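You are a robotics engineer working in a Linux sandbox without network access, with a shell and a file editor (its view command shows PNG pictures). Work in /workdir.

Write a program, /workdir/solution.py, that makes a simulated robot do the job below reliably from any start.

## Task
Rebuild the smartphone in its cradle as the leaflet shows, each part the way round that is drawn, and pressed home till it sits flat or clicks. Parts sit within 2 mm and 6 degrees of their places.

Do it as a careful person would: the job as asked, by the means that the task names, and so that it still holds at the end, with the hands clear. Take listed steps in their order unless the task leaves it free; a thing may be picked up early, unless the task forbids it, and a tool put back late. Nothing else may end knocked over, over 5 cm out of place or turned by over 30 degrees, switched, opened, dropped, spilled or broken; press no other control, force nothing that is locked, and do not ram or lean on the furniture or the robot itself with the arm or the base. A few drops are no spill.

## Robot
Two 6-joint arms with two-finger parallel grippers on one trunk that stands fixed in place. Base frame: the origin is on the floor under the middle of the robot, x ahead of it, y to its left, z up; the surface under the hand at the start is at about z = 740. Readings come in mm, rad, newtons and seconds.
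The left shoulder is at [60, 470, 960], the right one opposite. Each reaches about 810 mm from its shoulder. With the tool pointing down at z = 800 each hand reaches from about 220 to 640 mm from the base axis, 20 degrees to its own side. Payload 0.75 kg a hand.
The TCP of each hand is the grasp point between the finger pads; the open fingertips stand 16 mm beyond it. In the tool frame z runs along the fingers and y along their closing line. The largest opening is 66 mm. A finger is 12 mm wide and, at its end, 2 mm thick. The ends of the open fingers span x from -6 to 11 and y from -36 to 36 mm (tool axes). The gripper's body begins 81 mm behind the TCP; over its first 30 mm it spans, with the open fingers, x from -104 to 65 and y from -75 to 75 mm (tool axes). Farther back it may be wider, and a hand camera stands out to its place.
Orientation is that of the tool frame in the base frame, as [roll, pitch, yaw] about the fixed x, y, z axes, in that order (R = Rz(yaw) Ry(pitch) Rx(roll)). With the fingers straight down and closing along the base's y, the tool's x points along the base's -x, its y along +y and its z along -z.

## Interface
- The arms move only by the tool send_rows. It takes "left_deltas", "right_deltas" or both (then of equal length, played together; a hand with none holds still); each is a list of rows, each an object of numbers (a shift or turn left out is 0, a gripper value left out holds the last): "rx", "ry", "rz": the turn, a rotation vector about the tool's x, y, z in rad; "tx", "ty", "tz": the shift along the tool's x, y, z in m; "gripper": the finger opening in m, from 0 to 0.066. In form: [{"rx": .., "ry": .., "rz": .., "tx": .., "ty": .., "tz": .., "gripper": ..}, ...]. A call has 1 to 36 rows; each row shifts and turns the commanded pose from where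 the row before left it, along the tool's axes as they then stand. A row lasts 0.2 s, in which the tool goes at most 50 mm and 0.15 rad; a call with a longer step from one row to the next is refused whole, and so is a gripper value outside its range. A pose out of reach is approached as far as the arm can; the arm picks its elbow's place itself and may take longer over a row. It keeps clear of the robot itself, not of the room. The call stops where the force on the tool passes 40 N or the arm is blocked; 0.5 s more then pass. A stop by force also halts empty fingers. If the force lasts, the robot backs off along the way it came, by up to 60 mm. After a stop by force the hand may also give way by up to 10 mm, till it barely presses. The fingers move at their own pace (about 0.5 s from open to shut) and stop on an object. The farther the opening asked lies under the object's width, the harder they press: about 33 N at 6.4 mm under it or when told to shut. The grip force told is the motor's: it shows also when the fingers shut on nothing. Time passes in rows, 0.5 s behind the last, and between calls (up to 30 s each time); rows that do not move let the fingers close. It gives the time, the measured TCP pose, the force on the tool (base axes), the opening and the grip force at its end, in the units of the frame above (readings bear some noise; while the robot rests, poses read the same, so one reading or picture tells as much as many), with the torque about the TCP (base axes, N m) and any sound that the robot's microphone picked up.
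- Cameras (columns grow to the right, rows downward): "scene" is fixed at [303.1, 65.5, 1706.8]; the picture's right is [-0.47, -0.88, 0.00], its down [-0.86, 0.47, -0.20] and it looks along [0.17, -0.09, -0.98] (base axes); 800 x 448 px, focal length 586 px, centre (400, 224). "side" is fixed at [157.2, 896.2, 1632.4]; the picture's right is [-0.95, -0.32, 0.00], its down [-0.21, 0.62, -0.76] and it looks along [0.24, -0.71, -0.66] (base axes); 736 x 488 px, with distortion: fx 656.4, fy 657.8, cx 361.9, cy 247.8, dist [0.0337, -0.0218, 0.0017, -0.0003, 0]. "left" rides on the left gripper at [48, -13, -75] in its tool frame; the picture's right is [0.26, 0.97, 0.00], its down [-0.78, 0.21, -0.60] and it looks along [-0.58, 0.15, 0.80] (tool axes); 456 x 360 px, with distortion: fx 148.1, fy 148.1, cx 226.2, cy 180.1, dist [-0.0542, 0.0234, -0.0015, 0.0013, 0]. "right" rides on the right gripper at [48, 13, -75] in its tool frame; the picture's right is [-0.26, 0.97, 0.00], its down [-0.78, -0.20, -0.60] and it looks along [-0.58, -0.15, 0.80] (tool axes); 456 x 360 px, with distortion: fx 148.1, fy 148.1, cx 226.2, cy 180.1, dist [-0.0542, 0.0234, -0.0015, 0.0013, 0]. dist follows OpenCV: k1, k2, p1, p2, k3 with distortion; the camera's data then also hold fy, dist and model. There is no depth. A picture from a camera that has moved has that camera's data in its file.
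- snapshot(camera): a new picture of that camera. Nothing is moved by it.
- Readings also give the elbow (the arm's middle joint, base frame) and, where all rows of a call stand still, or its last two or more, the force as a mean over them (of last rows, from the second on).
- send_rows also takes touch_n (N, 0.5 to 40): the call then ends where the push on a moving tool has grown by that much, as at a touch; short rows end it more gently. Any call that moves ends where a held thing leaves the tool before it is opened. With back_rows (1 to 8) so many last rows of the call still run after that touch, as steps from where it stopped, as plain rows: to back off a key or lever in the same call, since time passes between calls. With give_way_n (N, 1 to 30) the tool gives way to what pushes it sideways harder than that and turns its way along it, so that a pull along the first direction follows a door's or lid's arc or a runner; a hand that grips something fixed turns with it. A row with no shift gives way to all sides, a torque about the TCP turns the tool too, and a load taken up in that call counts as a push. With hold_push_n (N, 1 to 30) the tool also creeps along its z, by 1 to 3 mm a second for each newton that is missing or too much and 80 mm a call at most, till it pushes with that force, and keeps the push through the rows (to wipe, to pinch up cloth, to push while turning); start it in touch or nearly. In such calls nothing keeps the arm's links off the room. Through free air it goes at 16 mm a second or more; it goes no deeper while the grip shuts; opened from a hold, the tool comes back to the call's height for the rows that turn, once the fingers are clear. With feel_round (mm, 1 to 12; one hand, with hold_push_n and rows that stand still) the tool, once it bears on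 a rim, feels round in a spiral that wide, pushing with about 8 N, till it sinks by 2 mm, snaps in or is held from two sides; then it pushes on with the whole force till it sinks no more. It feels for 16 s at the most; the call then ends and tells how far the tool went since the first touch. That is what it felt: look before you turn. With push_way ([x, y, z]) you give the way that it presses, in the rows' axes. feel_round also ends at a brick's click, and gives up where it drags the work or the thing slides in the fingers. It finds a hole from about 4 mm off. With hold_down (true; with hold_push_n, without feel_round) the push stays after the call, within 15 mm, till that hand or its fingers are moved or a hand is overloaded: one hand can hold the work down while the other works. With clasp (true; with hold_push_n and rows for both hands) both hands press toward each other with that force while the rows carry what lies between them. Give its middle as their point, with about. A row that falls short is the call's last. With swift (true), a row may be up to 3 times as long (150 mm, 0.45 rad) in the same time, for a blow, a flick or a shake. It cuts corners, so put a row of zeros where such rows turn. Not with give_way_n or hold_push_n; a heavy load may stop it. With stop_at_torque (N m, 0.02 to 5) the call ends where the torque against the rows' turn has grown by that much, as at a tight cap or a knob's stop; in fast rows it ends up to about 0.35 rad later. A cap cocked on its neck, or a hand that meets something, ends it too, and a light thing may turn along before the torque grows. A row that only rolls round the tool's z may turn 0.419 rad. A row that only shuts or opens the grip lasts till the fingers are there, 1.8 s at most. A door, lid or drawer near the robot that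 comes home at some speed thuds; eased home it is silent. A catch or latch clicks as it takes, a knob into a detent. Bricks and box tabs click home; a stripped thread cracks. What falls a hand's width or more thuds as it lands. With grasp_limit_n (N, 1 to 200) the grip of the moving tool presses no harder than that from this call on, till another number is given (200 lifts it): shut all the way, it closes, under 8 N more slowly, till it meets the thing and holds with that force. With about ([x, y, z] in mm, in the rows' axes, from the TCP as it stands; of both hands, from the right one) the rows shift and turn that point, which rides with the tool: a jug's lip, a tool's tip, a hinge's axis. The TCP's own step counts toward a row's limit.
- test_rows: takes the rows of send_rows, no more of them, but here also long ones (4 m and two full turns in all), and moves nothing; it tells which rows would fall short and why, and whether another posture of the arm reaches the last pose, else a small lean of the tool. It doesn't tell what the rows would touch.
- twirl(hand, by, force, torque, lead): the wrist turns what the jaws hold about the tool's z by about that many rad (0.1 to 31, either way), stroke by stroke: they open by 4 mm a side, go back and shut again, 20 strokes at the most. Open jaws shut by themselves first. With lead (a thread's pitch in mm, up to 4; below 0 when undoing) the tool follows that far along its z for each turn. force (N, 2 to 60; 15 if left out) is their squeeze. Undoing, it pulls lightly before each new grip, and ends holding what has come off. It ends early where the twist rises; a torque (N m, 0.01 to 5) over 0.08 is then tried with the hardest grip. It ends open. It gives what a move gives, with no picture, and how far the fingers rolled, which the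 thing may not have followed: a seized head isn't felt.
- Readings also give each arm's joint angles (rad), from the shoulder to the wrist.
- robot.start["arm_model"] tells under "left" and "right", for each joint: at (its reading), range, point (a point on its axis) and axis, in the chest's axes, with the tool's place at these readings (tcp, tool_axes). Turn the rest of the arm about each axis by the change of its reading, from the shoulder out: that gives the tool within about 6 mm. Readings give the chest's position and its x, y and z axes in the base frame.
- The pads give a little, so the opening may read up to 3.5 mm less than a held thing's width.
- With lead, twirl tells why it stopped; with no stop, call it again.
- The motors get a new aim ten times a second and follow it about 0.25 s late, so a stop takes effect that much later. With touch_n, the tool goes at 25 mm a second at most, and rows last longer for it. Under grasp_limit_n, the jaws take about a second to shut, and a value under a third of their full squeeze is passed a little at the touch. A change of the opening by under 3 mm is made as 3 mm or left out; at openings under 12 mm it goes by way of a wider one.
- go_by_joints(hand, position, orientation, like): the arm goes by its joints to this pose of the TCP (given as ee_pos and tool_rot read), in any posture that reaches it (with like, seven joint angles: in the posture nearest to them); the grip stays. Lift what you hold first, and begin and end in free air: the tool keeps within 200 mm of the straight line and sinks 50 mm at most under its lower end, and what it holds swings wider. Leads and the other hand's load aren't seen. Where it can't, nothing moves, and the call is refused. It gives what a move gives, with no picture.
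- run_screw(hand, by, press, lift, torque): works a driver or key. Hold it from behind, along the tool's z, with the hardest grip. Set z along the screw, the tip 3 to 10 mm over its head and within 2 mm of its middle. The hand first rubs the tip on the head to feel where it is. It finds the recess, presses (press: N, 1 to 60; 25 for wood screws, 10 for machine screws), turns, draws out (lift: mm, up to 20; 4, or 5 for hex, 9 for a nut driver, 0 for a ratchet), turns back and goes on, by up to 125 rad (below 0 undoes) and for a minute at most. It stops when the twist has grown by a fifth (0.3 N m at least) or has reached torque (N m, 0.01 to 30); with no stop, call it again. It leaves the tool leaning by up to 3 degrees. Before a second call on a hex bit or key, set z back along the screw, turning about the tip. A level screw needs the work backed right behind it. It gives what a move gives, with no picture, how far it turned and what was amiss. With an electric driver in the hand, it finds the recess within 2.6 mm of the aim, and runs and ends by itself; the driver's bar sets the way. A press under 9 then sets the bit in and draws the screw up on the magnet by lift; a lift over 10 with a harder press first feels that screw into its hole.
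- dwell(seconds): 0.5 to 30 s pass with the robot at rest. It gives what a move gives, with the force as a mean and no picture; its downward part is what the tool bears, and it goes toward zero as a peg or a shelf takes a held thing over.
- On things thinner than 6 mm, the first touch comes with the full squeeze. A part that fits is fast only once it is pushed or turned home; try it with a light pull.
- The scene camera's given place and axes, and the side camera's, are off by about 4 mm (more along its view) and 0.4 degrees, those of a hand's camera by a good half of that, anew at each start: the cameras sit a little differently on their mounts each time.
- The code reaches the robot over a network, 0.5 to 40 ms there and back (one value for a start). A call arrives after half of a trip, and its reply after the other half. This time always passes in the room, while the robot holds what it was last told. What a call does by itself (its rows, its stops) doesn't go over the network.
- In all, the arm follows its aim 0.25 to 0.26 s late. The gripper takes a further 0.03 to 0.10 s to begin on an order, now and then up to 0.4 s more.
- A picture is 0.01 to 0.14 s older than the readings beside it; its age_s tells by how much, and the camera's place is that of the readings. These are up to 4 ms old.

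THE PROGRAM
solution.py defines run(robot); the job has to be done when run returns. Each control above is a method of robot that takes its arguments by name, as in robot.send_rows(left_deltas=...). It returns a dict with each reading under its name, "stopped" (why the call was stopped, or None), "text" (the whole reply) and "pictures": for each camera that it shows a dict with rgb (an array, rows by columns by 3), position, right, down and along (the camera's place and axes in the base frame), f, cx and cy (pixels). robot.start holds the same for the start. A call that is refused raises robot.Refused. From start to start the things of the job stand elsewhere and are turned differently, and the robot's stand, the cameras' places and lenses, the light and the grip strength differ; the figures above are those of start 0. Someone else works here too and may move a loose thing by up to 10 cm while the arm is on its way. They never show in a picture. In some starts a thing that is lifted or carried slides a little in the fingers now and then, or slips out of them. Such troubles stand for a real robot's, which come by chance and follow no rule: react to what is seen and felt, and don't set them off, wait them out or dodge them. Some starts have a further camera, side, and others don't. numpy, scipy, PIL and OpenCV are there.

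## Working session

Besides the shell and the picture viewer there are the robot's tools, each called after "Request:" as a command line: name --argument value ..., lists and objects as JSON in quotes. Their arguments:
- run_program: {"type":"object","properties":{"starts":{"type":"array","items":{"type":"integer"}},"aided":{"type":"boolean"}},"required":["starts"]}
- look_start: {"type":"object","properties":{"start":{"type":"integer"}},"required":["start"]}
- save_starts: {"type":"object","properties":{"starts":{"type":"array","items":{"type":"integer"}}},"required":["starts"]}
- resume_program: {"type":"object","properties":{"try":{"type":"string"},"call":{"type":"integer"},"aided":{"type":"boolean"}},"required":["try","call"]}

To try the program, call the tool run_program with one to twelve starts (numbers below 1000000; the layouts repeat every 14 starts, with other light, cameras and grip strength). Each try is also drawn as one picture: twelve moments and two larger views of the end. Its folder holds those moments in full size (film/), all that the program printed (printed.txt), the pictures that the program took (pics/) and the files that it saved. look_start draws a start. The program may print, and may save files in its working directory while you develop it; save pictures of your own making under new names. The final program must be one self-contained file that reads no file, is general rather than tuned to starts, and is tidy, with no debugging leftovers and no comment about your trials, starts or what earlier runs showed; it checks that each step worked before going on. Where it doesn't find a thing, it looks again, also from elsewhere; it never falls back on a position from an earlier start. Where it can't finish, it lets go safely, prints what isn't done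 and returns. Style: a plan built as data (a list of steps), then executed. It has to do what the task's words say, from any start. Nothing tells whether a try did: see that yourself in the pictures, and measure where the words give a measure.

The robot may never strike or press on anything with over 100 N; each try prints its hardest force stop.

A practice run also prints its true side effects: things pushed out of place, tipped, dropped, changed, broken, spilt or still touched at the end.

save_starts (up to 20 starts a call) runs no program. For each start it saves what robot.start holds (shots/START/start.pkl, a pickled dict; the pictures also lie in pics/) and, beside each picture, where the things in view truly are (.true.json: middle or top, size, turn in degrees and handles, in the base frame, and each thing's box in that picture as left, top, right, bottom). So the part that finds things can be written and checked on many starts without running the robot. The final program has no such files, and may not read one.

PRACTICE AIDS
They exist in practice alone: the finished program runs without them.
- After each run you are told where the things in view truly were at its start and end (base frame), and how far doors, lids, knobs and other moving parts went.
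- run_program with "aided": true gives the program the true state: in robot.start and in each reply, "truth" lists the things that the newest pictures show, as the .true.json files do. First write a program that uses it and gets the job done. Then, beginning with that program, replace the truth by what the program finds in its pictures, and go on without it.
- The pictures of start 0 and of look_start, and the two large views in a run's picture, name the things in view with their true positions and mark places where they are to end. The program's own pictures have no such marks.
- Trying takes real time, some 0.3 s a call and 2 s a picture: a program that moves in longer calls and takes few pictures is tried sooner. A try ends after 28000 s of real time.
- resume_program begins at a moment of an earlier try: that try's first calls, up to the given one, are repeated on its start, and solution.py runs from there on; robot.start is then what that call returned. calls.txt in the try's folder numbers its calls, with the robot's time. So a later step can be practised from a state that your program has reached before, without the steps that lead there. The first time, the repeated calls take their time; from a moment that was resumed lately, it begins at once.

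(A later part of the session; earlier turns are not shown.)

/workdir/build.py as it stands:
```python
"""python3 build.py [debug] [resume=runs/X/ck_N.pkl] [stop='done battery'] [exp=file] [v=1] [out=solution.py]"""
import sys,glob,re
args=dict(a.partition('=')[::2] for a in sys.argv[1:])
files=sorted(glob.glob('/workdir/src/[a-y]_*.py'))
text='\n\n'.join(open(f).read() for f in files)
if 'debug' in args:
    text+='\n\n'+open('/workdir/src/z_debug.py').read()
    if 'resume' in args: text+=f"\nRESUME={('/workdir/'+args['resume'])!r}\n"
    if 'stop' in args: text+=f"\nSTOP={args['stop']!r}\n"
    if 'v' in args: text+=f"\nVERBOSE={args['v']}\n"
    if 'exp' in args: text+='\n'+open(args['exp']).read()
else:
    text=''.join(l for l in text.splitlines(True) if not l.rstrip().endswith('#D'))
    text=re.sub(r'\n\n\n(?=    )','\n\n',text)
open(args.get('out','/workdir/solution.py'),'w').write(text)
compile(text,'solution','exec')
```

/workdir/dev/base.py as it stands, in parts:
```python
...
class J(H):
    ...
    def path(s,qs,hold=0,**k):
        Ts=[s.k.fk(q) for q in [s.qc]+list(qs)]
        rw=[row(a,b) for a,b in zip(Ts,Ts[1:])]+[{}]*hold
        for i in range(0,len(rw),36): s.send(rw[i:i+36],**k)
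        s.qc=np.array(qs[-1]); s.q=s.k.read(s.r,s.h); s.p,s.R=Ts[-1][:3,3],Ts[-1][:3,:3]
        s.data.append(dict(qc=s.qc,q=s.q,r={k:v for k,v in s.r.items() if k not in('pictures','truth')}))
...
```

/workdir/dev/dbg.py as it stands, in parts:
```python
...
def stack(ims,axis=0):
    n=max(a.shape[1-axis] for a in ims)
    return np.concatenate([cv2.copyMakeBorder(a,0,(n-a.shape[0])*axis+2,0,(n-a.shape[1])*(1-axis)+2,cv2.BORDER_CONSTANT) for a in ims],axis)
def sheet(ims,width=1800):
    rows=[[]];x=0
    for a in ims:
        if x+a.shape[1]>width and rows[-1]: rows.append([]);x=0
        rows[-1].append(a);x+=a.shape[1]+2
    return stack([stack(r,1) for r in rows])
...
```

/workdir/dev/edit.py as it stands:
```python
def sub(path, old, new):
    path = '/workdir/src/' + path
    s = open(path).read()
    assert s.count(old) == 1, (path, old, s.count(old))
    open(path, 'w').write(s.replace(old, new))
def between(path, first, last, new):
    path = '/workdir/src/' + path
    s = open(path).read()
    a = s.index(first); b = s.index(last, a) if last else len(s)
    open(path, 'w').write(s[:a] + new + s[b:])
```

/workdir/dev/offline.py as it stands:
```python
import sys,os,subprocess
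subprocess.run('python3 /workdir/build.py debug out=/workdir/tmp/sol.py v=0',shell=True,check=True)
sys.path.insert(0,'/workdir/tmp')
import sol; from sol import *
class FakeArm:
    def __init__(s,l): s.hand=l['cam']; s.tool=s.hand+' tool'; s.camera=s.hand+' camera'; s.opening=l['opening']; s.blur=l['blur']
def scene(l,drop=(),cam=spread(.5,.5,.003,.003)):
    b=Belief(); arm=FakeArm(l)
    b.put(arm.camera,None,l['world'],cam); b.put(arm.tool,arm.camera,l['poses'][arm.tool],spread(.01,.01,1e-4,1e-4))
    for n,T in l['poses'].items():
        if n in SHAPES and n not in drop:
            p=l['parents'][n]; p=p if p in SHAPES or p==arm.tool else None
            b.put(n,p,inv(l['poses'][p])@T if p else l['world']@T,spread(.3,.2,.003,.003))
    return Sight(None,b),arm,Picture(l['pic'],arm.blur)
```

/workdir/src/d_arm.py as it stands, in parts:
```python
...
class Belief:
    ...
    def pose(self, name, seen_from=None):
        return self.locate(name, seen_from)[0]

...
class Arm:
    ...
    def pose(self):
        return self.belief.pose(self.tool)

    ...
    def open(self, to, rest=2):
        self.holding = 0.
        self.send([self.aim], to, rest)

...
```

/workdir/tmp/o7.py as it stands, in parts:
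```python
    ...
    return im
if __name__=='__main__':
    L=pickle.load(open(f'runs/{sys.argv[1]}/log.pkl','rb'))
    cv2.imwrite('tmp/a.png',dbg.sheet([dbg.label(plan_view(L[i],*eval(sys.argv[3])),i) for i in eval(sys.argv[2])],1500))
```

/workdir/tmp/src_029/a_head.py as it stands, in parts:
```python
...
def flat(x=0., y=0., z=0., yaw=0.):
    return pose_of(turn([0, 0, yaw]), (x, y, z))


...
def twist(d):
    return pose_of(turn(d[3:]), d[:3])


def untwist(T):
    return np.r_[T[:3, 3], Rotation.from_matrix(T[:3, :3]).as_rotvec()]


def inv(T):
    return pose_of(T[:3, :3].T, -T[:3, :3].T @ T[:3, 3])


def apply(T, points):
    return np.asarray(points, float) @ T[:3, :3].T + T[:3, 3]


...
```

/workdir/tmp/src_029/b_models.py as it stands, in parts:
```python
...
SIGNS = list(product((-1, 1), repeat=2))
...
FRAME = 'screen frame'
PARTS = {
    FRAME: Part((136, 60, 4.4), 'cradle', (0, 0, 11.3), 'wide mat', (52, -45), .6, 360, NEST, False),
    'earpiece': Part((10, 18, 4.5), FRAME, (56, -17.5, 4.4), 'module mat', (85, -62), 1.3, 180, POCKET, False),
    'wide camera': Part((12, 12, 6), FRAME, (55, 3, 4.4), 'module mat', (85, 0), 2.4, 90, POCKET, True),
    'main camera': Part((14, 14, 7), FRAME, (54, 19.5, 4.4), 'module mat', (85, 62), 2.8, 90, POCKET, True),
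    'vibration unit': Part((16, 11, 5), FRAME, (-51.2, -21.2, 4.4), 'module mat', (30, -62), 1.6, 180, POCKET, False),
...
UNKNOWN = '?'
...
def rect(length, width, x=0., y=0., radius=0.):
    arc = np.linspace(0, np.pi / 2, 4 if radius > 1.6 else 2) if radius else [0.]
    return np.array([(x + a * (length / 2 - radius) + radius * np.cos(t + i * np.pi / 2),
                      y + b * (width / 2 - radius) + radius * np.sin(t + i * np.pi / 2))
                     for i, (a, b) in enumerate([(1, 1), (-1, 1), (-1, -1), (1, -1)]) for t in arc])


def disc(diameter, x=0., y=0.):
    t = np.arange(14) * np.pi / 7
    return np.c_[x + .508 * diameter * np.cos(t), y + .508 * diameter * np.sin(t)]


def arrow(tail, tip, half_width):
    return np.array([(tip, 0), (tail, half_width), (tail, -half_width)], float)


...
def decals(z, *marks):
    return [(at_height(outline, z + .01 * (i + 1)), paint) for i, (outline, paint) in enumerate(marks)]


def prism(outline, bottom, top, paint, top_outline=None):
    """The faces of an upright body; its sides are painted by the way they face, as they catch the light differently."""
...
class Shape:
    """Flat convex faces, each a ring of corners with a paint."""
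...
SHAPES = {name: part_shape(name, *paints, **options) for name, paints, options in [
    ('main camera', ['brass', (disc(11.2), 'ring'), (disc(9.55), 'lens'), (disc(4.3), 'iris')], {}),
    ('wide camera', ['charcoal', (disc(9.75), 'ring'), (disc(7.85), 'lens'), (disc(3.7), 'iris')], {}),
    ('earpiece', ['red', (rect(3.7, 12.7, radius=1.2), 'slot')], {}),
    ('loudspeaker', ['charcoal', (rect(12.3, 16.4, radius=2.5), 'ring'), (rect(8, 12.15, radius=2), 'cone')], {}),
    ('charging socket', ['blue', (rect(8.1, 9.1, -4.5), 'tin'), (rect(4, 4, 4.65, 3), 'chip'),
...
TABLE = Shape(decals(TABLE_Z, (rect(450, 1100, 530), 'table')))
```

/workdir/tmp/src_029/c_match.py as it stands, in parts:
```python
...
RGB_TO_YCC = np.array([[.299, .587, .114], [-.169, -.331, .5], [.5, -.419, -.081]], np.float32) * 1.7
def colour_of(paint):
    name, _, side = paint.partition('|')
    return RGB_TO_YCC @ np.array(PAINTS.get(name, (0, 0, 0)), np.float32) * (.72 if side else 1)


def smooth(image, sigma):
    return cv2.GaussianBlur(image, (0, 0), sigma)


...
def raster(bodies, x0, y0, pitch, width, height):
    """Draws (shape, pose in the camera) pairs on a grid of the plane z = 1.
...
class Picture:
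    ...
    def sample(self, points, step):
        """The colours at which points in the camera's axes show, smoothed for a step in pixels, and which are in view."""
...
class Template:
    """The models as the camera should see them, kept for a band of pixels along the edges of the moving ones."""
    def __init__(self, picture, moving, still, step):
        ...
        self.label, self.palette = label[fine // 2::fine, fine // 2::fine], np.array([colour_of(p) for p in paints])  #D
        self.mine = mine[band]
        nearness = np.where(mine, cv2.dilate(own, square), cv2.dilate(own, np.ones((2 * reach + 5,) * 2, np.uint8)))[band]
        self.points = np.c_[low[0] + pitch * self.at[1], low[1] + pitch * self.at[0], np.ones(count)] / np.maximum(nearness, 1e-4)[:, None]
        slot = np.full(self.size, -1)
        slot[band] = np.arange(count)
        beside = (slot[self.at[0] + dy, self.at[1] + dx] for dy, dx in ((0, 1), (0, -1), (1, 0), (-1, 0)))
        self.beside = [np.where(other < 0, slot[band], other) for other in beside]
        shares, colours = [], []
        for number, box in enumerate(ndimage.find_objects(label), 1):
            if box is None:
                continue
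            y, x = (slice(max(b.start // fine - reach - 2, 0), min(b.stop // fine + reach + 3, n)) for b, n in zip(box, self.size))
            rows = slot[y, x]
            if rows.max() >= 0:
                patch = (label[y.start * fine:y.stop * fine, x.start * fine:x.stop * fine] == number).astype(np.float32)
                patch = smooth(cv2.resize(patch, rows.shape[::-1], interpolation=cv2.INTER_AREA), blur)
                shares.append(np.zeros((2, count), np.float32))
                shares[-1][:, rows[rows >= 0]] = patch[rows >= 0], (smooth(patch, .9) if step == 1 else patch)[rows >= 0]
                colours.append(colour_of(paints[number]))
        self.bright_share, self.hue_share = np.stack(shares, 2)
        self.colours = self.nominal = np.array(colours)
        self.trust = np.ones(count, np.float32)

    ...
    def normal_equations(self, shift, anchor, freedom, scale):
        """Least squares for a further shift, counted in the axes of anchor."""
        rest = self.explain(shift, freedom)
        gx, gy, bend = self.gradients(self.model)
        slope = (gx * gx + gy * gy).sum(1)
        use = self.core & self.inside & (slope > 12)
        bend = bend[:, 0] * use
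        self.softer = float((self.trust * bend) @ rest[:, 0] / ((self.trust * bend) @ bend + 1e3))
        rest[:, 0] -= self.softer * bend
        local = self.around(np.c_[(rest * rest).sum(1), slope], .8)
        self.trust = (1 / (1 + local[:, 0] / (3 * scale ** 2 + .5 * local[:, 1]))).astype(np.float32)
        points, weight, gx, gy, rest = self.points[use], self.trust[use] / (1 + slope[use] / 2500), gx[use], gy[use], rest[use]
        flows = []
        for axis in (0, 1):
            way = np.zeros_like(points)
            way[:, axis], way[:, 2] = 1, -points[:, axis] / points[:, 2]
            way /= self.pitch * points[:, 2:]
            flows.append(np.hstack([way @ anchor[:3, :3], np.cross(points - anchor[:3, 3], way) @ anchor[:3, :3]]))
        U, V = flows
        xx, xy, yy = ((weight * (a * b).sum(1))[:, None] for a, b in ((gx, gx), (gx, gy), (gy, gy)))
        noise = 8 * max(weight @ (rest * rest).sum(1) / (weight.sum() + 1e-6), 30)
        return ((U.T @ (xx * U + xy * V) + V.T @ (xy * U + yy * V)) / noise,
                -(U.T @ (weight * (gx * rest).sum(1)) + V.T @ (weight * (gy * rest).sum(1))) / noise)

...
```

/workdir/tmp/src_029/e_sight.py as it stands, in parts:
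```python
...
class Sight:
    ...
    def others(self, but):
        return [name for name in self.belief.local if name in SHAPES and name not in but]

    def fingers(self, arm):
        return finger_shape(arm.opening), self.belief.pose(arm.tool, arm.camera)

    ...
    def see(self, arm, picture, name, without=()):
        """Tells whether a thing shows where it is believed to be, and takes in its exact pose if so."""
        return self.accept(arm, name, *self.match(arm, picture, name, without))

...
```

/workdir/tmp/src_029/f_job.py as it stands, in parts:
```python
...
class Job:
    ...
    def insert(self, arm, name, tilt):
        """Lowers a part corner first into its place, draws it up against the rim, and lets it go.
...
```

View /workdir/start0/pics/000_scene.png

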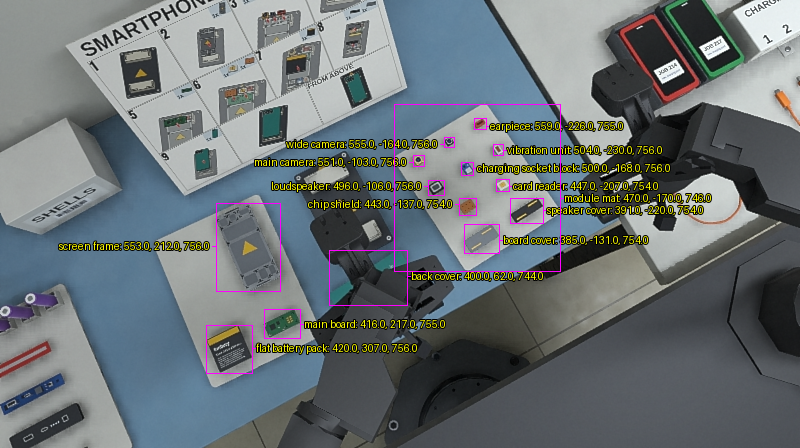

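```bash
cd /workdir && cat > tmp/c1.py <<'E'
import sys; sys.path.insert(0,'/workdir/dev')
from offline import *
L=pickle.load(open('runs/029_start14/log.pkl','rb'))
for i,l in enumerate(L):
    if l['parents'].get(FRAME)=='cradle' and i<75:
        held=[n for n,p in l['parents'].items() if p==l['cam']+' tool' and n in PARTS]
        c=inv(l['poses']['cradle'])[:3,3]
        if np.hypot(*c[:2])<160: print(i,l['cam'][0],c.round(),held,sum(p==FRAME for p in l['parents'].values()),end=' | ')
print(len(L))
E
python3 tmp/c1.py; python3 - <<'E'
import json
for t in json.load(open('/workdir/shots/14/pics/000_scene.true.json'))['things'] if isinstance(json.load(open('/workdir/shots/14/pics/000_scene.true.json')),dict) else json.load(open('/workdir/shots/14/pics/000_scene.true.json')):
    print({k:v for k,v in t.items() if k not in('box',)})
E
```

```text
9 l [-21.  11. 157.] [] 0 | 10 l [-86.   5. 155.] [] 0 | 11 l [-56.  84. 154.] [] 0 | 19 l [ 28.   8. 134.] ['earpiece'] 0 | 20 l [ 31.   7. 128.] ['earpiece'] 0 | 21 l [ 42.   1. 154.] [] 1 | 22 l [-33. -14. 155.] [] 1 | 23 l [ -1.  67. 153.] [] 1 | 29 l [ 31.  23. 137.] ['wide camera'] 1 | 30 l [ 30.  24. 129.] ['wide camera'] 1 | 31 l [ 36.  17. 155.] [] 2 | 32 l [-33.   9. 155.] [] 2 | 33 l [ -2.  85. 152.] [] 2 | 34 l [ 35.  17. 155.] [] 2 | 35 l [-32.   7. 154.] [] 2 | 36 l [ -2.  89. 155.] [] 2 | 37 r [  13. -159.  142.] [] 2 | 42 l [ 45.  41. 139.] ['main camera'] 2 | 43 l [ 47.  39. 132.] ['main camera'] 2 | 44 l [ 33.  32. 154.] [] 3 | 45 l [-32.  24. 156.] [] 3 | 46 l [ -3. 102. 153.] [] 3 | 47 l [ 41.  38. 154.] [] 3 | 48 l [ 40.  36. 137.] [] 3 | 49 l [ 31.  40. 140.] ['main camera'] 2 | 50 l [ 31.  41. 129.] ['main camera'] 2 | 51 l [ 35.  34. 154.] [] 3 | 52 l [-33.  22. 158.] [] 3 | 53 l [ -3. 103. 153.] [] 3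 | 54 l [ 34.  32. 155.] [] 3 | 55 l [-33.  22. 155.] [] 3 | 56 l [ -3. 105. 153.] [] 3 | 57 l [ 40.  -2. 153.] [] 3 | 58 l [-29. -12. 155.] [] 3 | 59 l [ -2.  67. 154.] [] 3 | 62 r [-54. -43. 135.] ['vibration unit'] 3 | 63 r [-54. -42. 128.] ['vibration unit'] 3 | 64 r [-72. -30. 152.] [] 4 | 65 r [-137.  -23.  151.] [] 4 | 66 r [-107. -105.  153.] [] 4 | 69 r [-46. -10. 136.] ['charging socket'] 4 | 70 r [-44. -10. 131.] ['charging socket'] 4 | 71 l [-70.   7. 156.] [] 5 | 72 l [-138.   -1.  154.] [] 5 | 73 l [-109.   78.  155.] [] 5 | 74 l [-71.   8. 154.] [] 5 | 189
{'name': 'screen frame', 'centre': [553.0, 212.0, 756.0], 'size': [60.0, 136.0, 7.0], 'yaw': -92.0, 'tilt': 0, 'foot_top_z': [753.0, 760.0]}
{'name': 'earpiece', 'centre': [559.0, -226.0, 755.0], 'size': [18.0, 10.0, 5.0], 'yaw': -86.0, 'tilt': 0, 'foot_top_z': [753.0, 758.0]}
{'name': 'loudspeaker', 'centre': [496.0, -106.0, 756.0], 'size': [22.0, 18.0, 5.0], 'yaw': -86.0, 'tilt': 0, 'foot_top_z': [753.0, 758.0]}
{'name': 'vibration unit', 'centre': [504.0, -230.0, 756.0], 'size': [11.0, 16.0, 5.0], 'yaw': -86.0, 'tilt': 0, 'foot_top_z': [753.0, 758.0]}
{'name': 'main board', 'centre': [416.0, 217.0, 755.0], 'size': [53.0, 24.0, 4.0], 'yaw': -92.0, 'tilt': 0, 'foot_top_z': [753.0, 757.0]}
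{'name': 'flat battery pack', 'centre': [420.0, 307.0, 756.0], 'size': [53.0, 56.0, 5.0], 'yaw': -92.0, 'tilt': 0, 'foot_top_z': [753.0, 758.0]}
{'name': 'main camera', 'centre': [551.0, -102.0, 756.0], 'size': [14.0, 14.0, 7.0], 'yaw': -86.0, 'tilt': 0, 'foot_top_z': [753.0, 760.0]}
{'name': 'wide camera', 'centre': [555.0, -164.0, 756.0], 'size': [12.0, 12.0, 6.0], 'yaw': -86.0, 'tilt': 0, 'foot_top_z': [753.0, 759.0]}
{'name': 'charging socket block', 'centre': [500.0, -168.0, 756.0], 'size': [14.0, 18.0, 5.0], 'yaw': -86.0, 'tilt': 0, 'foot_top_z': [753.0, 758.0]}
{'name': 'chip shield', 'centre': [443.0, -137.0, 754.0], 'size': [24.0, 18.0, 3.0], 'yaw': -86.0, 'tilt': 0, 'foot_top_z': [753.0, 756.0]}
{'name': 'card reader', 'centre': [447.0, -207.0, 754.0], 'size': [17.0, 14.0, 3.0], 'yaw': -86.0, 'tilt': 0, 'foot_top_z': [753.0, 756.0]}
{'name': 'board cover', 'centre': [385.0, -131.0, 754.0], 'size': [55.0, 24.0, 2.0], 'yaw': -86.0, 'tilt': 0, 'foot_top_z': [753.0, 754.0]}
{'name': 'speaker cover', 'centre': [391.0, -220.0, 754.0], 'size': [55.0, 18.0, 2.0], 'yaw': -86.0, 'tilt': 0, 'foot_top_z': [753.0, 754.0]}
{'name': 'back cover', 'centre': [399.0, 62.0, 744.0], 'size': [60.0, 136.0, 9.0], 'yaw': 5.0, 'tilt': 0, 'foot_top_z': [740.0, 749.0]}
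{'name': 'module mat', 'centre': [470.0, -170.0, 746.0], 'size': [190.0, 230.0, 13.0], 'yaw': -86.0, 'tilt': 0, 'foot_top_z': [740.0, 753.0]}
{'name': 'wide plug', 'centre': [355.0, -458.0, 744.0], 'size': [17.0, 9.0, 39.0], 'yaw': -90.0, 'tilt': 90, 'foot_top_z': [740.0, 749.0]}
```

```bash
cd /workdir && cat > tmp/c2.py <<'E'
import sys; sys.path.insert(0,'/workdir/dev')
from offline import *
def over(l,name,k=4,fit=True,box=None):
    s,arm,pic=scene(l); b=s.belief
    if fit:
        for n in ('cradle',): s.see(arm,pic,n)
    bodies=s.bodies(s.others([]),arm.camera)+[(TABLE,b.pose(None,arm.camera)),s.fingers(arm)]
    c=apply(b.pose(name,arm.camera),SHAPES[name].corners); u=c[:,:2]/c[:,2:]
    pitch=1/pic.focal[0]/k; lo=u.min(0)-12*pitch; n=((u.max(0)+12*pitch-lo)/pitch).astype(int)
    face,near,drawn=raster(bodies,*lo,pitch,*n)
    paints=sorted({p for p,_ in drawn}); lab=np.array([paints.index(p) for p,_ in drawn])[face]
    x,y=np.meshgrid(lo[0]+pitch*np.arange(n[0]),lo[1]+pitch*np.arange(n[1]))
    B=np.linalg.inv(RGB_TO_YCC).T
    raw=pic.sample(np.c_[x.ravel(),y.ravel(),np.ones(x.size)]*100,1)[0].reshape(n[1],n[0],3)@B
    mod=smooth((np.array([colour_of(p) for p in paints])@B)[lab].astype(np.float32),k*arm.blur)
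    return [np.clip(a,0,255).astype(np.uint8)[::-1,::-1,::-1] for a in (raw,mod)]
if __name__=='__main__':
    L=pickle.load(open(f'runs/{sys.argv[1]}/log.pkl','rb'))
    cv2.imwrite('tmp/v.png',np.hstack(over(L[int(sys.argv[2])],sys.argv[3],int(sys.argv[4]))))
E
python3 tmp/c2.py 029_start14 11 cradle 4
```

```text
(no output)
```

View /workdir/tmp/v.png

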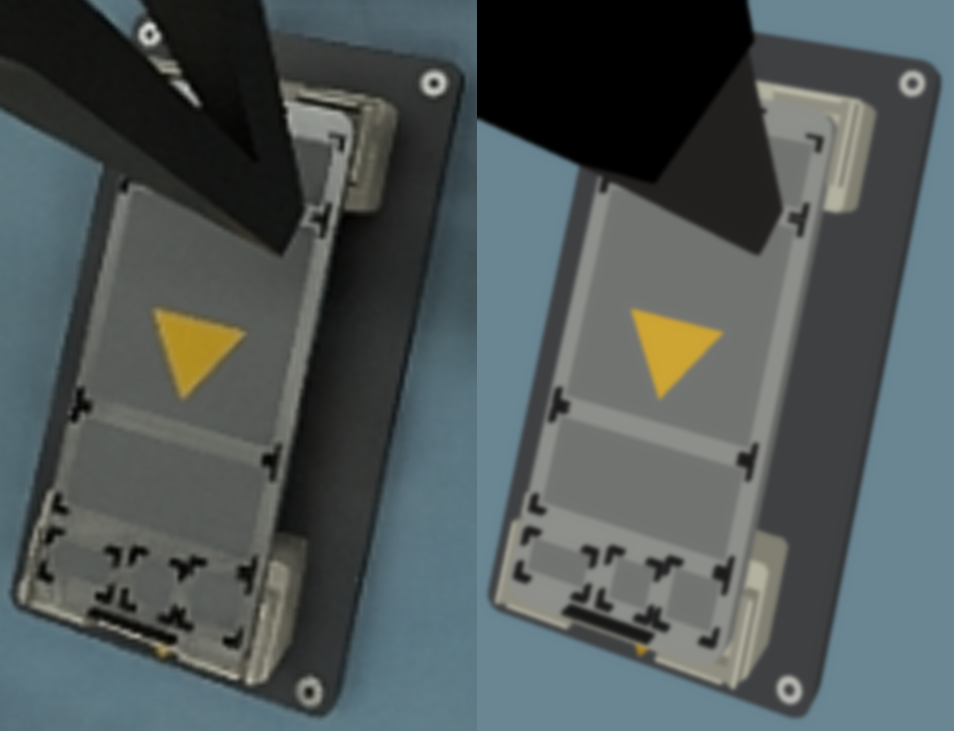

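```bash
cd /workdir && python3 - <<'E'
import sys; sys.path.insert(0,'dev')
from edit import *
sub('c_match.py',"        shares, colours = [], []\n","        shares, colours = [], []\n        self.kept = []  #D\n")
sub('c_match.py',"                colours.append(colour_of(paints[number]))\n","                colours.append(colour_of(paints[number]))\n                self.kept.append(paints[number])  #D\n")
sub('c_match.py',"        U, V = flows\n","        U, V = flows\n        self.last = use, weight, U, V, gx, gy, rest  #D\n")
E
cat > dev/geo.py <<'E'
"""Bundle adjustment of model dimensions. view: dict(pic, T, still, build(G, own) -> bodies in T's axes, own: {key: value}, own_sig, sig)"""
from offline import *
import multiprocessing as mp
S=4
def _one(i):
    v,G,keys,h=VIEWS[i],STATE['G'],STATE['keys'],STATE['h']
    pic,T,own=v['pic'],v['T'],v['own']
    bodies=lambda G,own:[(s,T@P) for s,P in v['build'](G,own)]
    base=bodies(G,own)
    tp=Template(pic,base,v['still'],1)
    if tp.empty: return None
    for j in range(4): tp.normal_equations(np.eye(4),T,1,8)
    use,t,U,V,gx,gy,r=tp.last; col=dict(zip(tp.kept,tp.colours)); hh,ww=tp.size; pt=tp.pitch
    grid=(*(tp.low-pt*(S-1)/(2*S)),pt/S,ww*S,hh*S)
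    def paint(face,drawn): return np.array([col.get(p,colour_of(p)) for p,_ in drawn],np.float32)[face]
    f0,n0,d0=raster(v['still'],*grid); back=paint(f0,d0)
    def img(b):
        face,near,drawn=raster(b,*grid); m=paint(face,drawn); k=near<=n0; m[k]=back[k]
        m=smooth(cv2.resize(m,(ww,hh),interpolation=cv2.INTER_AREA),pic.blur); m[...,1:]=smooth(m[...,1:],.9)
        return m[tp.at][use]
    def same(a,b): return all(np.array_equal(s.corners,t.corners) and np.array_equal(P,Q) for (s,P),(t,Q) in zip(a,b))
    cols=[]
    for k in keys:
        a=bodies({**G,k:G[k]+h},own)
        cols.append(np.zeros_like(r) if same(a,base) else (img(a)-img(bodies({**G,k:G[k]-h},own)))/(2*h))
    for k in own: cols.append((img(bodies(G,{**own,k:own[k]+h}))-img(bodies(G,{**own,k:own[k]-h})))/(2*h))
    J=np.concatenate([np.stack(cols,-1),-(gx[...,None]*U[:,None]+gy[...,None]*V[:,None])],-1); J=J.reshape(-1,J.shape[-1]).astype(float)
    W=np.repeat(t,3); rr=r.ravel(); noise=8*max(np.sum(W*rr*rr)/t.sum(),30)
    return J.T@(W[:,None]*J)/noise, J.T@(W*rr)/noise, np.sqrt(np.mean(rr*rr))
def geofit(views,G,keys,iters=3,h=.25,sig=.7):
    global VIEWS,STATE
    G0=dict(G); n=len(keys)
    for v in views: v.setdefault('T0',v['T']); v.setdefault('own0',dict(v['own']))
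    for it in range(iters):
        VIEWS,STATE=views,dict(G=G,keys=keys,h=h)
        with mp.Pool(2) as pool: res=pool.map(_one,range(len(views)))
        A=np.eye(n)/sig**2; b=-np.array([G[k]-G0[k] for k in keys])/sig**2; back=[]
        for v,x in zip(views,res):
            if x is None: continue
            H,g,v['rms']=x
            P=np.diag(1/np.r_[[v['own_sig'][k] for k in v['own']],v['sig']]**2)
            g[n:]-=P@np.r_[[v['own'][k]-v['own0'][k] for k in v['own']],untwist(inv(v['T0'])@v['T'])]
            Hi=np.linalg.inv(H[n:,n:]+P)
            A+=H[:n,:n]-H[:n,n:]@Hi@H[n:,:n]; b+=g[:n]-H[:n,n:]@Hi@g[n:]
            back.append((v,Hi,H[n:,:n],g[n:]))
        d=np.linalg.solve(A,b)*1.15
        for k,x in zip(keys,d): G[k]=round(G[k]+x,3)
        for v,Hi,Hc,g in back:
            e=Hi@(g*1.15-Hc@d); v['T']=v['T']@twist(e[-6:]); v['own']={k:x+y for (k,x),y in zip(v['own'].items(),e)}
        print(it,'rms %.2f'%np.mean([v['rms'] for v in views if 'rms' in v]),'maxd %.2f'%abs(d).max(),flush=True)
    sd=np.sqrt(np.diag(np.linalg.inv(A)))
    print(', '.join(f"{k}={G[k]:.2f}({G[k]-G0[k]:+.2f}±{s:.2f})" for k,s in zip(keys,sd)))
    return G
E
cat > tmp/c3.py <<'E'
import sys; sys.path.insert(0,'/workdir/dev')
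from c2 import *
L=pickle.load(open('runs/029_start14/log.pkl','rb'))
ims=[over(L[i],'cradle',5)[0] for i in (10,66,72)]
import dbg
cv2.imwrite('tmp/v.png',dbg.sheet(ims))
print([i.shape for i in ims])
E
cd /workdir && PYTHONPATH=tmp python3 tmp/c3.py; cat dev/dbg.py | head -30
```

```text
from vis import *
def panels(tpl,scale=3,rot=True,which=(0,1,2),D=None):
    if tpl.empty: return np.zeros((20,20,3),np.uint8)
    B=np.linalg.inv(YCC).T; h,w=tpl.size
    x,y=np.meshgrid(tpl.lo[0]+tpl.pitch*np.arange(w),tpl.lo[1]+tpl.pitch*np.arange(h))
    raw=tpl.pic.sample(np.c_[x.ravel(),y.ravel(),np.ones(h*w)],1)[0].reshape(h,w,3)@B
    mod=tpl.palette[tpl.label]@B; mod[tpl.at]=tpl.model@B
    res=np.full((h,w,3),100.); res[tpl.at]=128+2*((tpl.image-tpl.model)@B)*tpl.inside[:,None]
    ims=[np.clip((raw,mod,res)[i],0,255).astype(np.uint8)[...,::-1] for i in which]
    if rot: ims=[a[::-1,::-1] for a in ims]
    return np.hstack([cv2.resize(a,None,fx=scale,fy=scale,interpolation=cv2.INTER_CUBIC) for a in ims])
def stack(ims,axis=0):
    n=max(a.shape[1-axis] for a in ims)
    return np.concatenate([cv2.copyMakeBorder(a,0,(n-a.shape[0])*axis+2,0,(n-a.shape[1])*(1-axis)+2,cv2.BORDER_CONSTANT) for a in ims],axis)
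def sheet(ims,width=1800):
    rows=[[]];x=0
    for a in ims:
        if x+a.shape[1]>width and rows[-1]: rows.append([]);x=0
        rows[-1].append(a);x+=a.shape[1]+2
    return stack([stack(r,1) for r in rows])
def label(im,t):
    im=np.ascontiguousarray(im); cv2.putText(im,str(t),(3,12),0,0.45,(0,0,0),3); cv2.putText(im,str(t),(3,12),0,0.45,(0,255,255),1); return imTraceback (most recent call last):
  File "/workdir/tmp/c3.py", line 2, in <module>
    from c2 import *
  File "/workdir/tmp/c2.py", line 2, in <module>
    from offline import *
  File "/workdir/dev/offline.py", line 4, in <module>
    import sol; from sol import *
    ^^^^^^^^^^
  File "/workdir/tmp/sol.py", line 13, in <module>
    import cv2
ModuleNotFoundError: No module named 'cv2'
```

View /workdir/tmp/v.png

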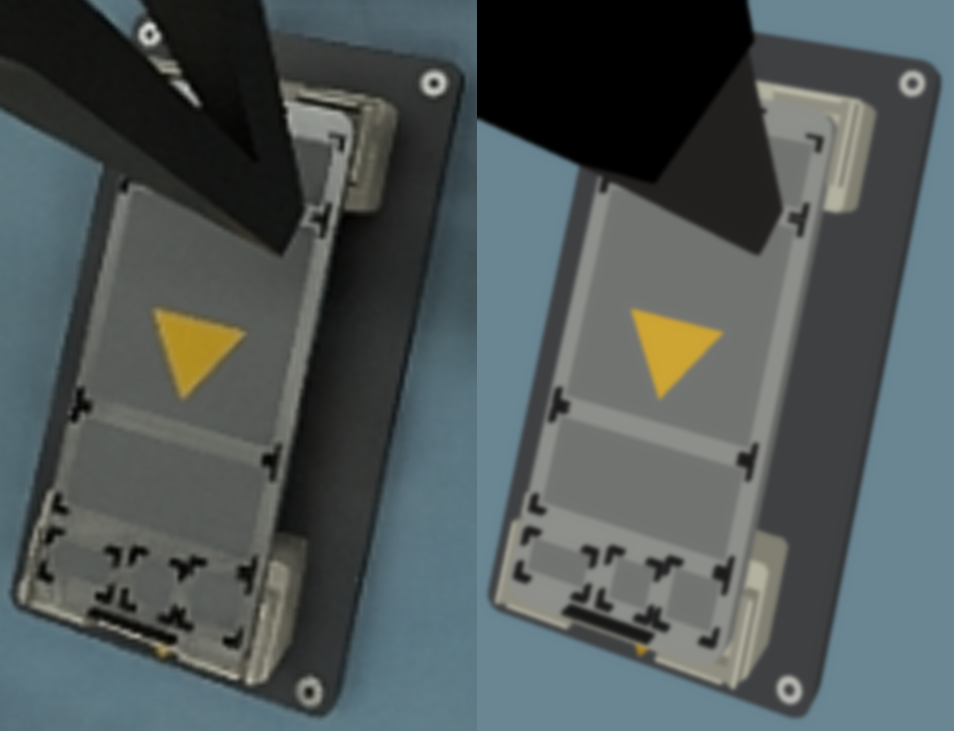

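```bash
cd /workdir && python3 tmp/c3.py
```

```text
[(1010, 659, 3), (919, 591, 3), (1071, 667, 3)]
```

View /workdir/tmp/v.png

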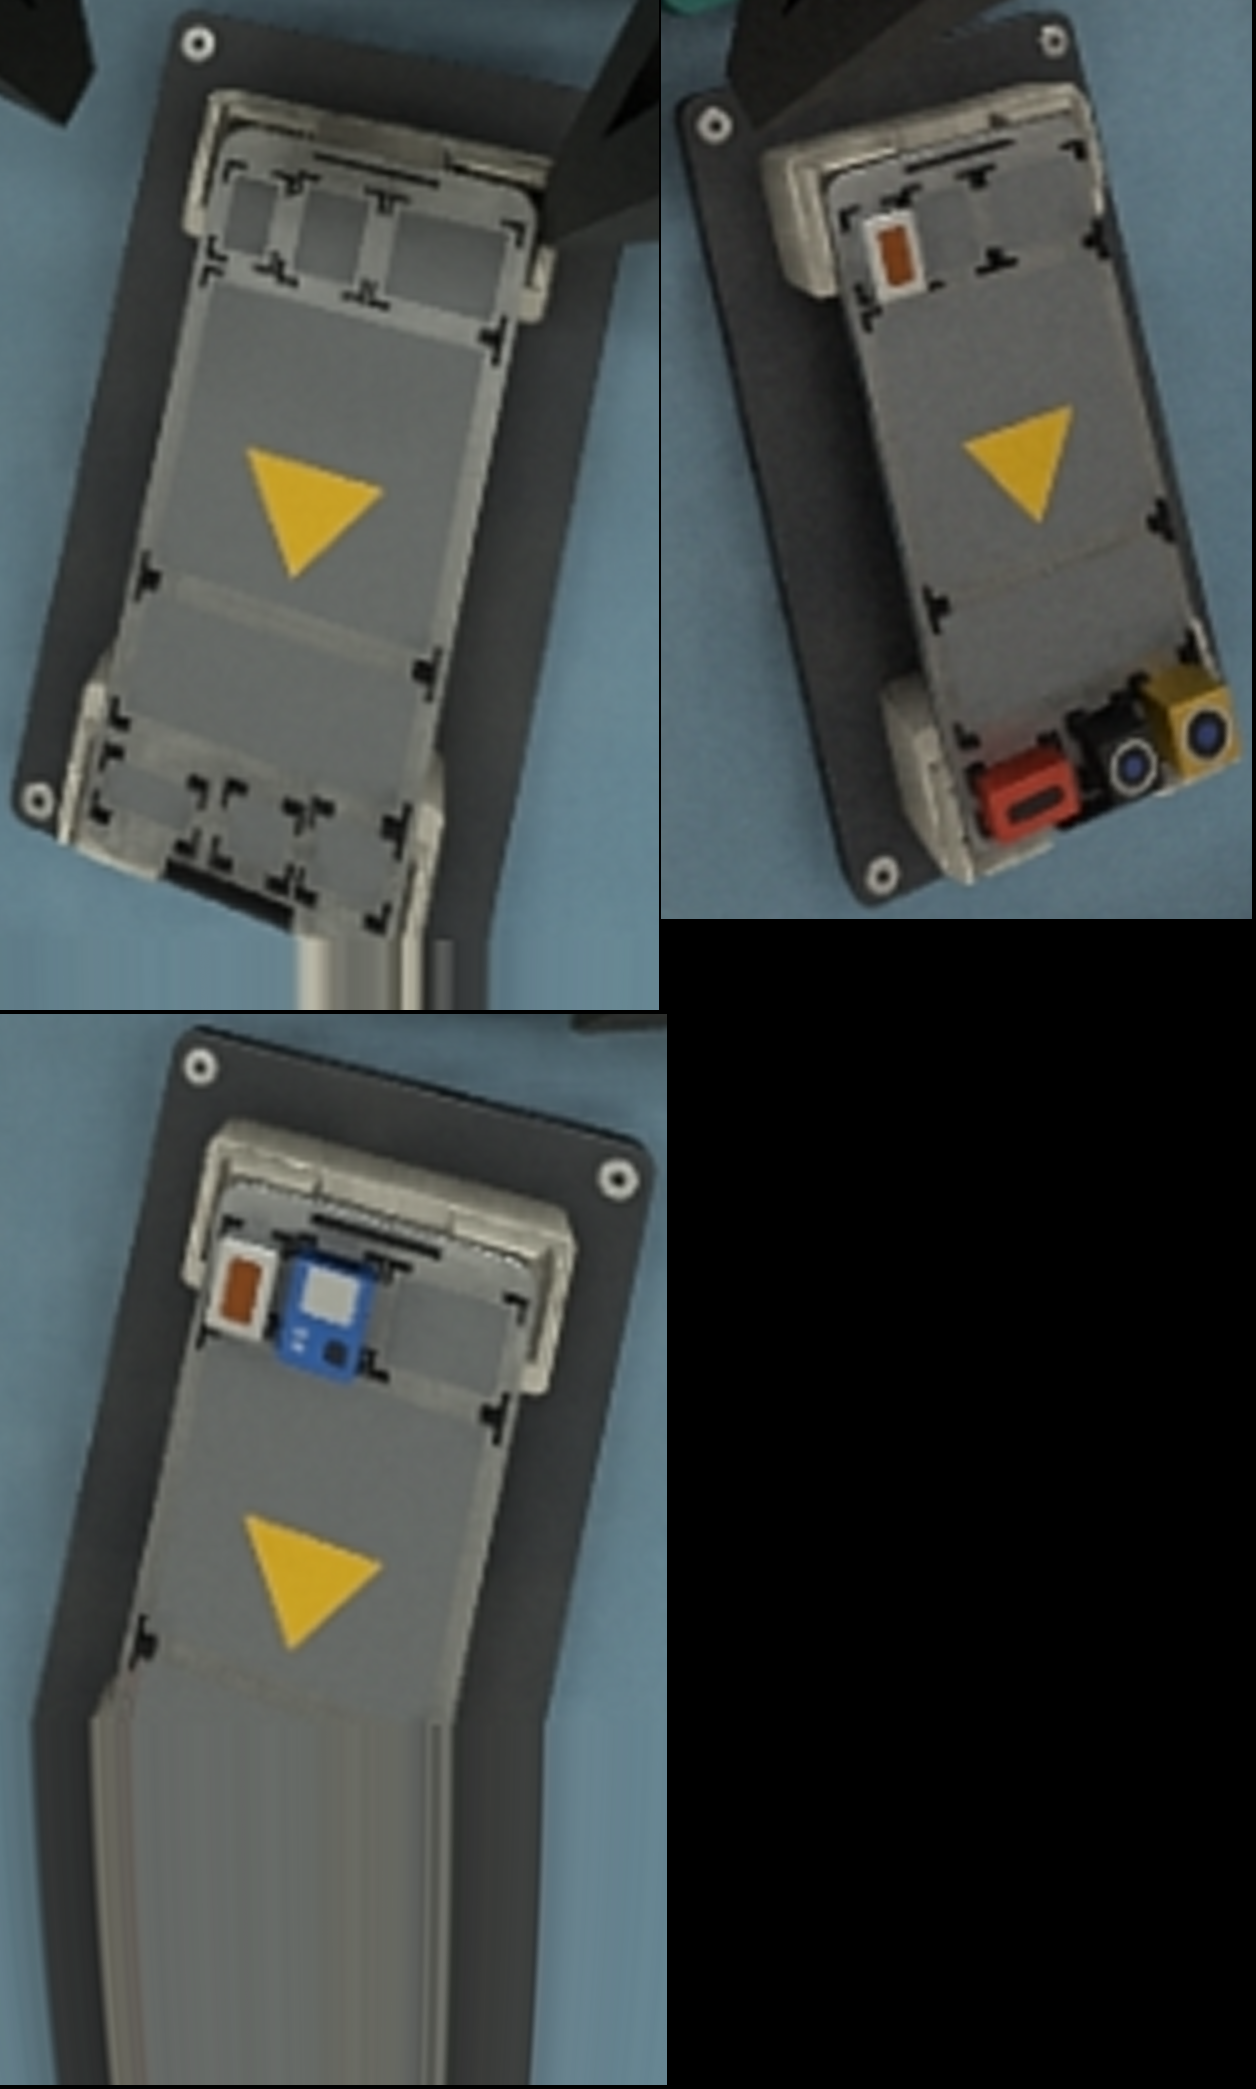

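```bash
cd /workdir && cat > tmp/g1.py <<'E'
import sys; sys.path.insert(0,'/workdir/dev')
from geo import *
import functools, random
G=dict(pl=175.6,pw=99.4,pt=6,sx=81.1,sy=43.1,sz=0,sd=7,sh=3,fz=15.7,fl=136,fw=60,fr=6,fh=4.4,glass=2.,bh=1.45,bt=1,bl=4,play=.3,rx=65,rt=1,rl=23.6,rh=2.6,a0=-9.6,a1=10.5,aw=13,az=0,pin=2,
  earx=56,eary=-17.5,widx=55,widy=3,camx=54,camy=19.5,rowx=-51.2,viby=-21.2,socy=-5.6,louy=15.6,boax=32,batx=-11.2,pitch=0)
def seats(G): return {'earpiece':(G['earx'],G['eary']),'wide camera':(G['widx'],G['widy']),'main camera':(G['camx'],G['camy']),'vibration unit':(G['rowx'],G['viby']),'charging socket':(G['rowx'],G['socy']),'loudspeaker':(G['rowx'],G['louy']),'main board':(G['boax'],0),'battery':(G['batx'],0)}
def brk(size,x,y,G,paint):
    a,b=size[0]/2+G['play'],size[1]/2+G['play']; t,l=G['bt'],G['bl']
    return [f for i,j in SIGNS for o in (rect(l,t,x+i*(a+t-l/2),y+j*(b+t/2)),rect(t,l,x+i*(a+t/2),y+j*(b+t-l/2))) for f in prism(o,0,G['bh'],paint)]
@functools.lru_cache(400)
def shapes(items):
    G=dict(items)
    c=prism(rect(G['pl'],G['pw'],radius=4.8),-G['pt'],0,'plate')+decals(0,(arrow(72,86.4,10.3),'ochre'))
    for i in (-1,1): c+=prism(rect(30,71,i*58.6),0,11.3,UNKNOWN)
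    for i,j in SIGNS:
        c+=decals(G['sz']+.3,(disc(G['sd'],i*G['sx'],j*G['sy']),'screw'),(disc(G['sh'],i*G['sx'],j*G['sy']),'plate'))
        for foot in (rect(4,19,i*70.3,j*21.4),rect(22,4,i*61.25,j*32.3)): c+=prism(foot,11.3,15.2,UNKNOWN)
    o=rect(G['fl'],G['fw'],radius=G['fr'])
    f=prism(o,-G['glass'],0,'metal')+prism(o,-4.4,-G['glass'],'chip')[1:]
    f+=decals(0,*[(rect(*np.subtract(PARTS[n].size[:2],G['pin']),*p),'pocket') for n,p in seats(G).items()])+decals(G['az']+.4,(arrow(G['a0'],G['a1'],G['aw']),'yellow'))
    for n,p in seats(G).items(): f+=brk(PARTS[n].size,*p,G,'black')
    for i in (-1,1): f+=prism(rect(G['rt'],G['rl'],i*G['rx']),0,G['rh'],'black')
    return Shape([(r,p if not p.startswith('?') else '?') for r,p in c]),Shape(f)
def build(G,own):
    c,f=shapes(tuple(G.items()))
    return [(c,np.eye(4)),(f,flat(own['x'],own['y'],G['fz'],own['yaw']/60)@twist([0,0,0,0,G['pitch']/60,0]))]
def blob(n):
    l,w,h=PARTS[n].size
    return Shape([(r,'?') for r,_ in prism(rect(l+1,w+1),0,h+.7,'?')])
views=[]
random.seed(1)
for run in ('029_start14','030_start16','030_start18','030_start23','030_start31'):
    L=pickle.load(open(f'runs/{run}/log.pkl','rb')); pool=[]
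    for i,l in enumerate(L):
        c=inv(l['poses']['cradle'])[:3,3] if 'cradle' in l['poses'] else np.ones(3)*1e3
        if l['parents'].get(FRAME)=='cradle' and np.hypot(*c[:2])<140 and l['parents'].get('battery')!=FRAME and l['cam']+' tool' not in [p for n,p in l['parents'].items() if n in PARTS]: pool.append(l)
    pool=pool[:3]+random.sample(pool[3:],min(7,len(pool)-3))
    for l in pool:
        s,arm,pic=scene(l); b=s.belief
        s.see(arm,pic,'cradle'); C=b.pose('cradle',arm.camera)
        rest=s.others(['cradle',FRAME])
        still=[(blob(n) if n in PARTS else SHAPES[n],b.pose(n,arm.camera)) for n in rest]+[(TABLE,b.pose(None,arm.camera)),s.fingers(arm)]
        views.append(dict(pic=pic,T=C,still=still,build=build,own=dict(x=0.,y=0.,yaw=0.),own_sig=dict(x=.3,y=.3,yaw=.3),sig=[3,3,3,.03,.03,.03],run=run))
print(len(views))
G['az']=-.2
keys=[k for k in G if k not in ('pitch','fh','fl')]
t=time.time(); geofit(views,G,keys,4); print(time.time()-t)
for run in sorted({v['run'] for v in views}): print(run,np.mean([list(v['own'].values()) for v in views if v['run']==run],0),np.std([list(v['own'].values()) for v in views if v['run']==run],0))
geofit(views,G,['pitch','fz','fl'],2)
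E
python3 tmp/g1.py
```

```text
50
0 rms 12.21 maxd 0.58
1 rms 9.89 maxd 0.27
2 rms 9.59 maxd 0.12
3 rms 9.48 maxd 0.13
pl=175.26(-0.34±0.03), pw=99.35(-0.05±0.02), pt=5.44(-0.56±0.11), sx=80.59(-0.51±0.02), sy=42.75(-0.35±0.01), sz=1.05(+1.05±0.03), sd=7.13(+0.13±0.02), sh=3.10(+0.10±0.02), fz=16.25(+0.55±0.03), fw=59.57(-0.43±0.02), fr=5.97(-0.03±0.70), glass=1.77(-0.23±0.07), bh=1.52(+0.07±0.02), bt=0.98(-0.02±0.01), bl=4.07(+0.07±0.01), play=0.37(+0.07±0.01), rx=65.37(+0.37±0.02), rt=1.07(+0.07±0.02), rl=23.64(+0.04±0.09), rh=2.19(-0.41±0.09), a0=-9.99(-0.39±0.02), a1=10.24(-0.26±0.04), aw=13.06(+0.06±0.03), az=-0.21(-0.01±0.00), pin=1.88(-0.12±0.02), earx=55.82(-0.18±0.03), eary=-17.44(+0.06±0.03), widx=54.80(-0.20±0.03), widy=2.96(-0.04±0.02), camx=53.73(-0.27±0.03), camy=19.54(+0.04±0.02), rowx=-51.56(-0.36±0.02), viby=-21.18(+0.02±0.03), socy=-5.54(+0.06±0.02), louy=15.60(+0.00±0.02), boax=31.64(-0.36±0.02), batx=-11.50(-0.30±0.02)
220.3294279575348
029_start14 [-0.08  0.11  0.  ] [0.27 0.18 0.09]
030_start16 [-0.14 -0.1   0.09] [0.25 0.2  0.11]
030_start18 [-0.04 -0.1   0.04] [0.24 0.16 0.09]
030_start23 [ 0.09 -0.24  0.  ] [0.18 0.16 0.05]
030_start31 [0.01 0.01 0.06] [0.19 0.24 0.1 ]
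0 rms 9.45 maxd 0.34
1 rms 9.43 maxd 0.46
pitch=-0.05(-0.05±0.02), fz=16.28(+0.03±0.02), fl=135.88(-0.12±0.54)
```

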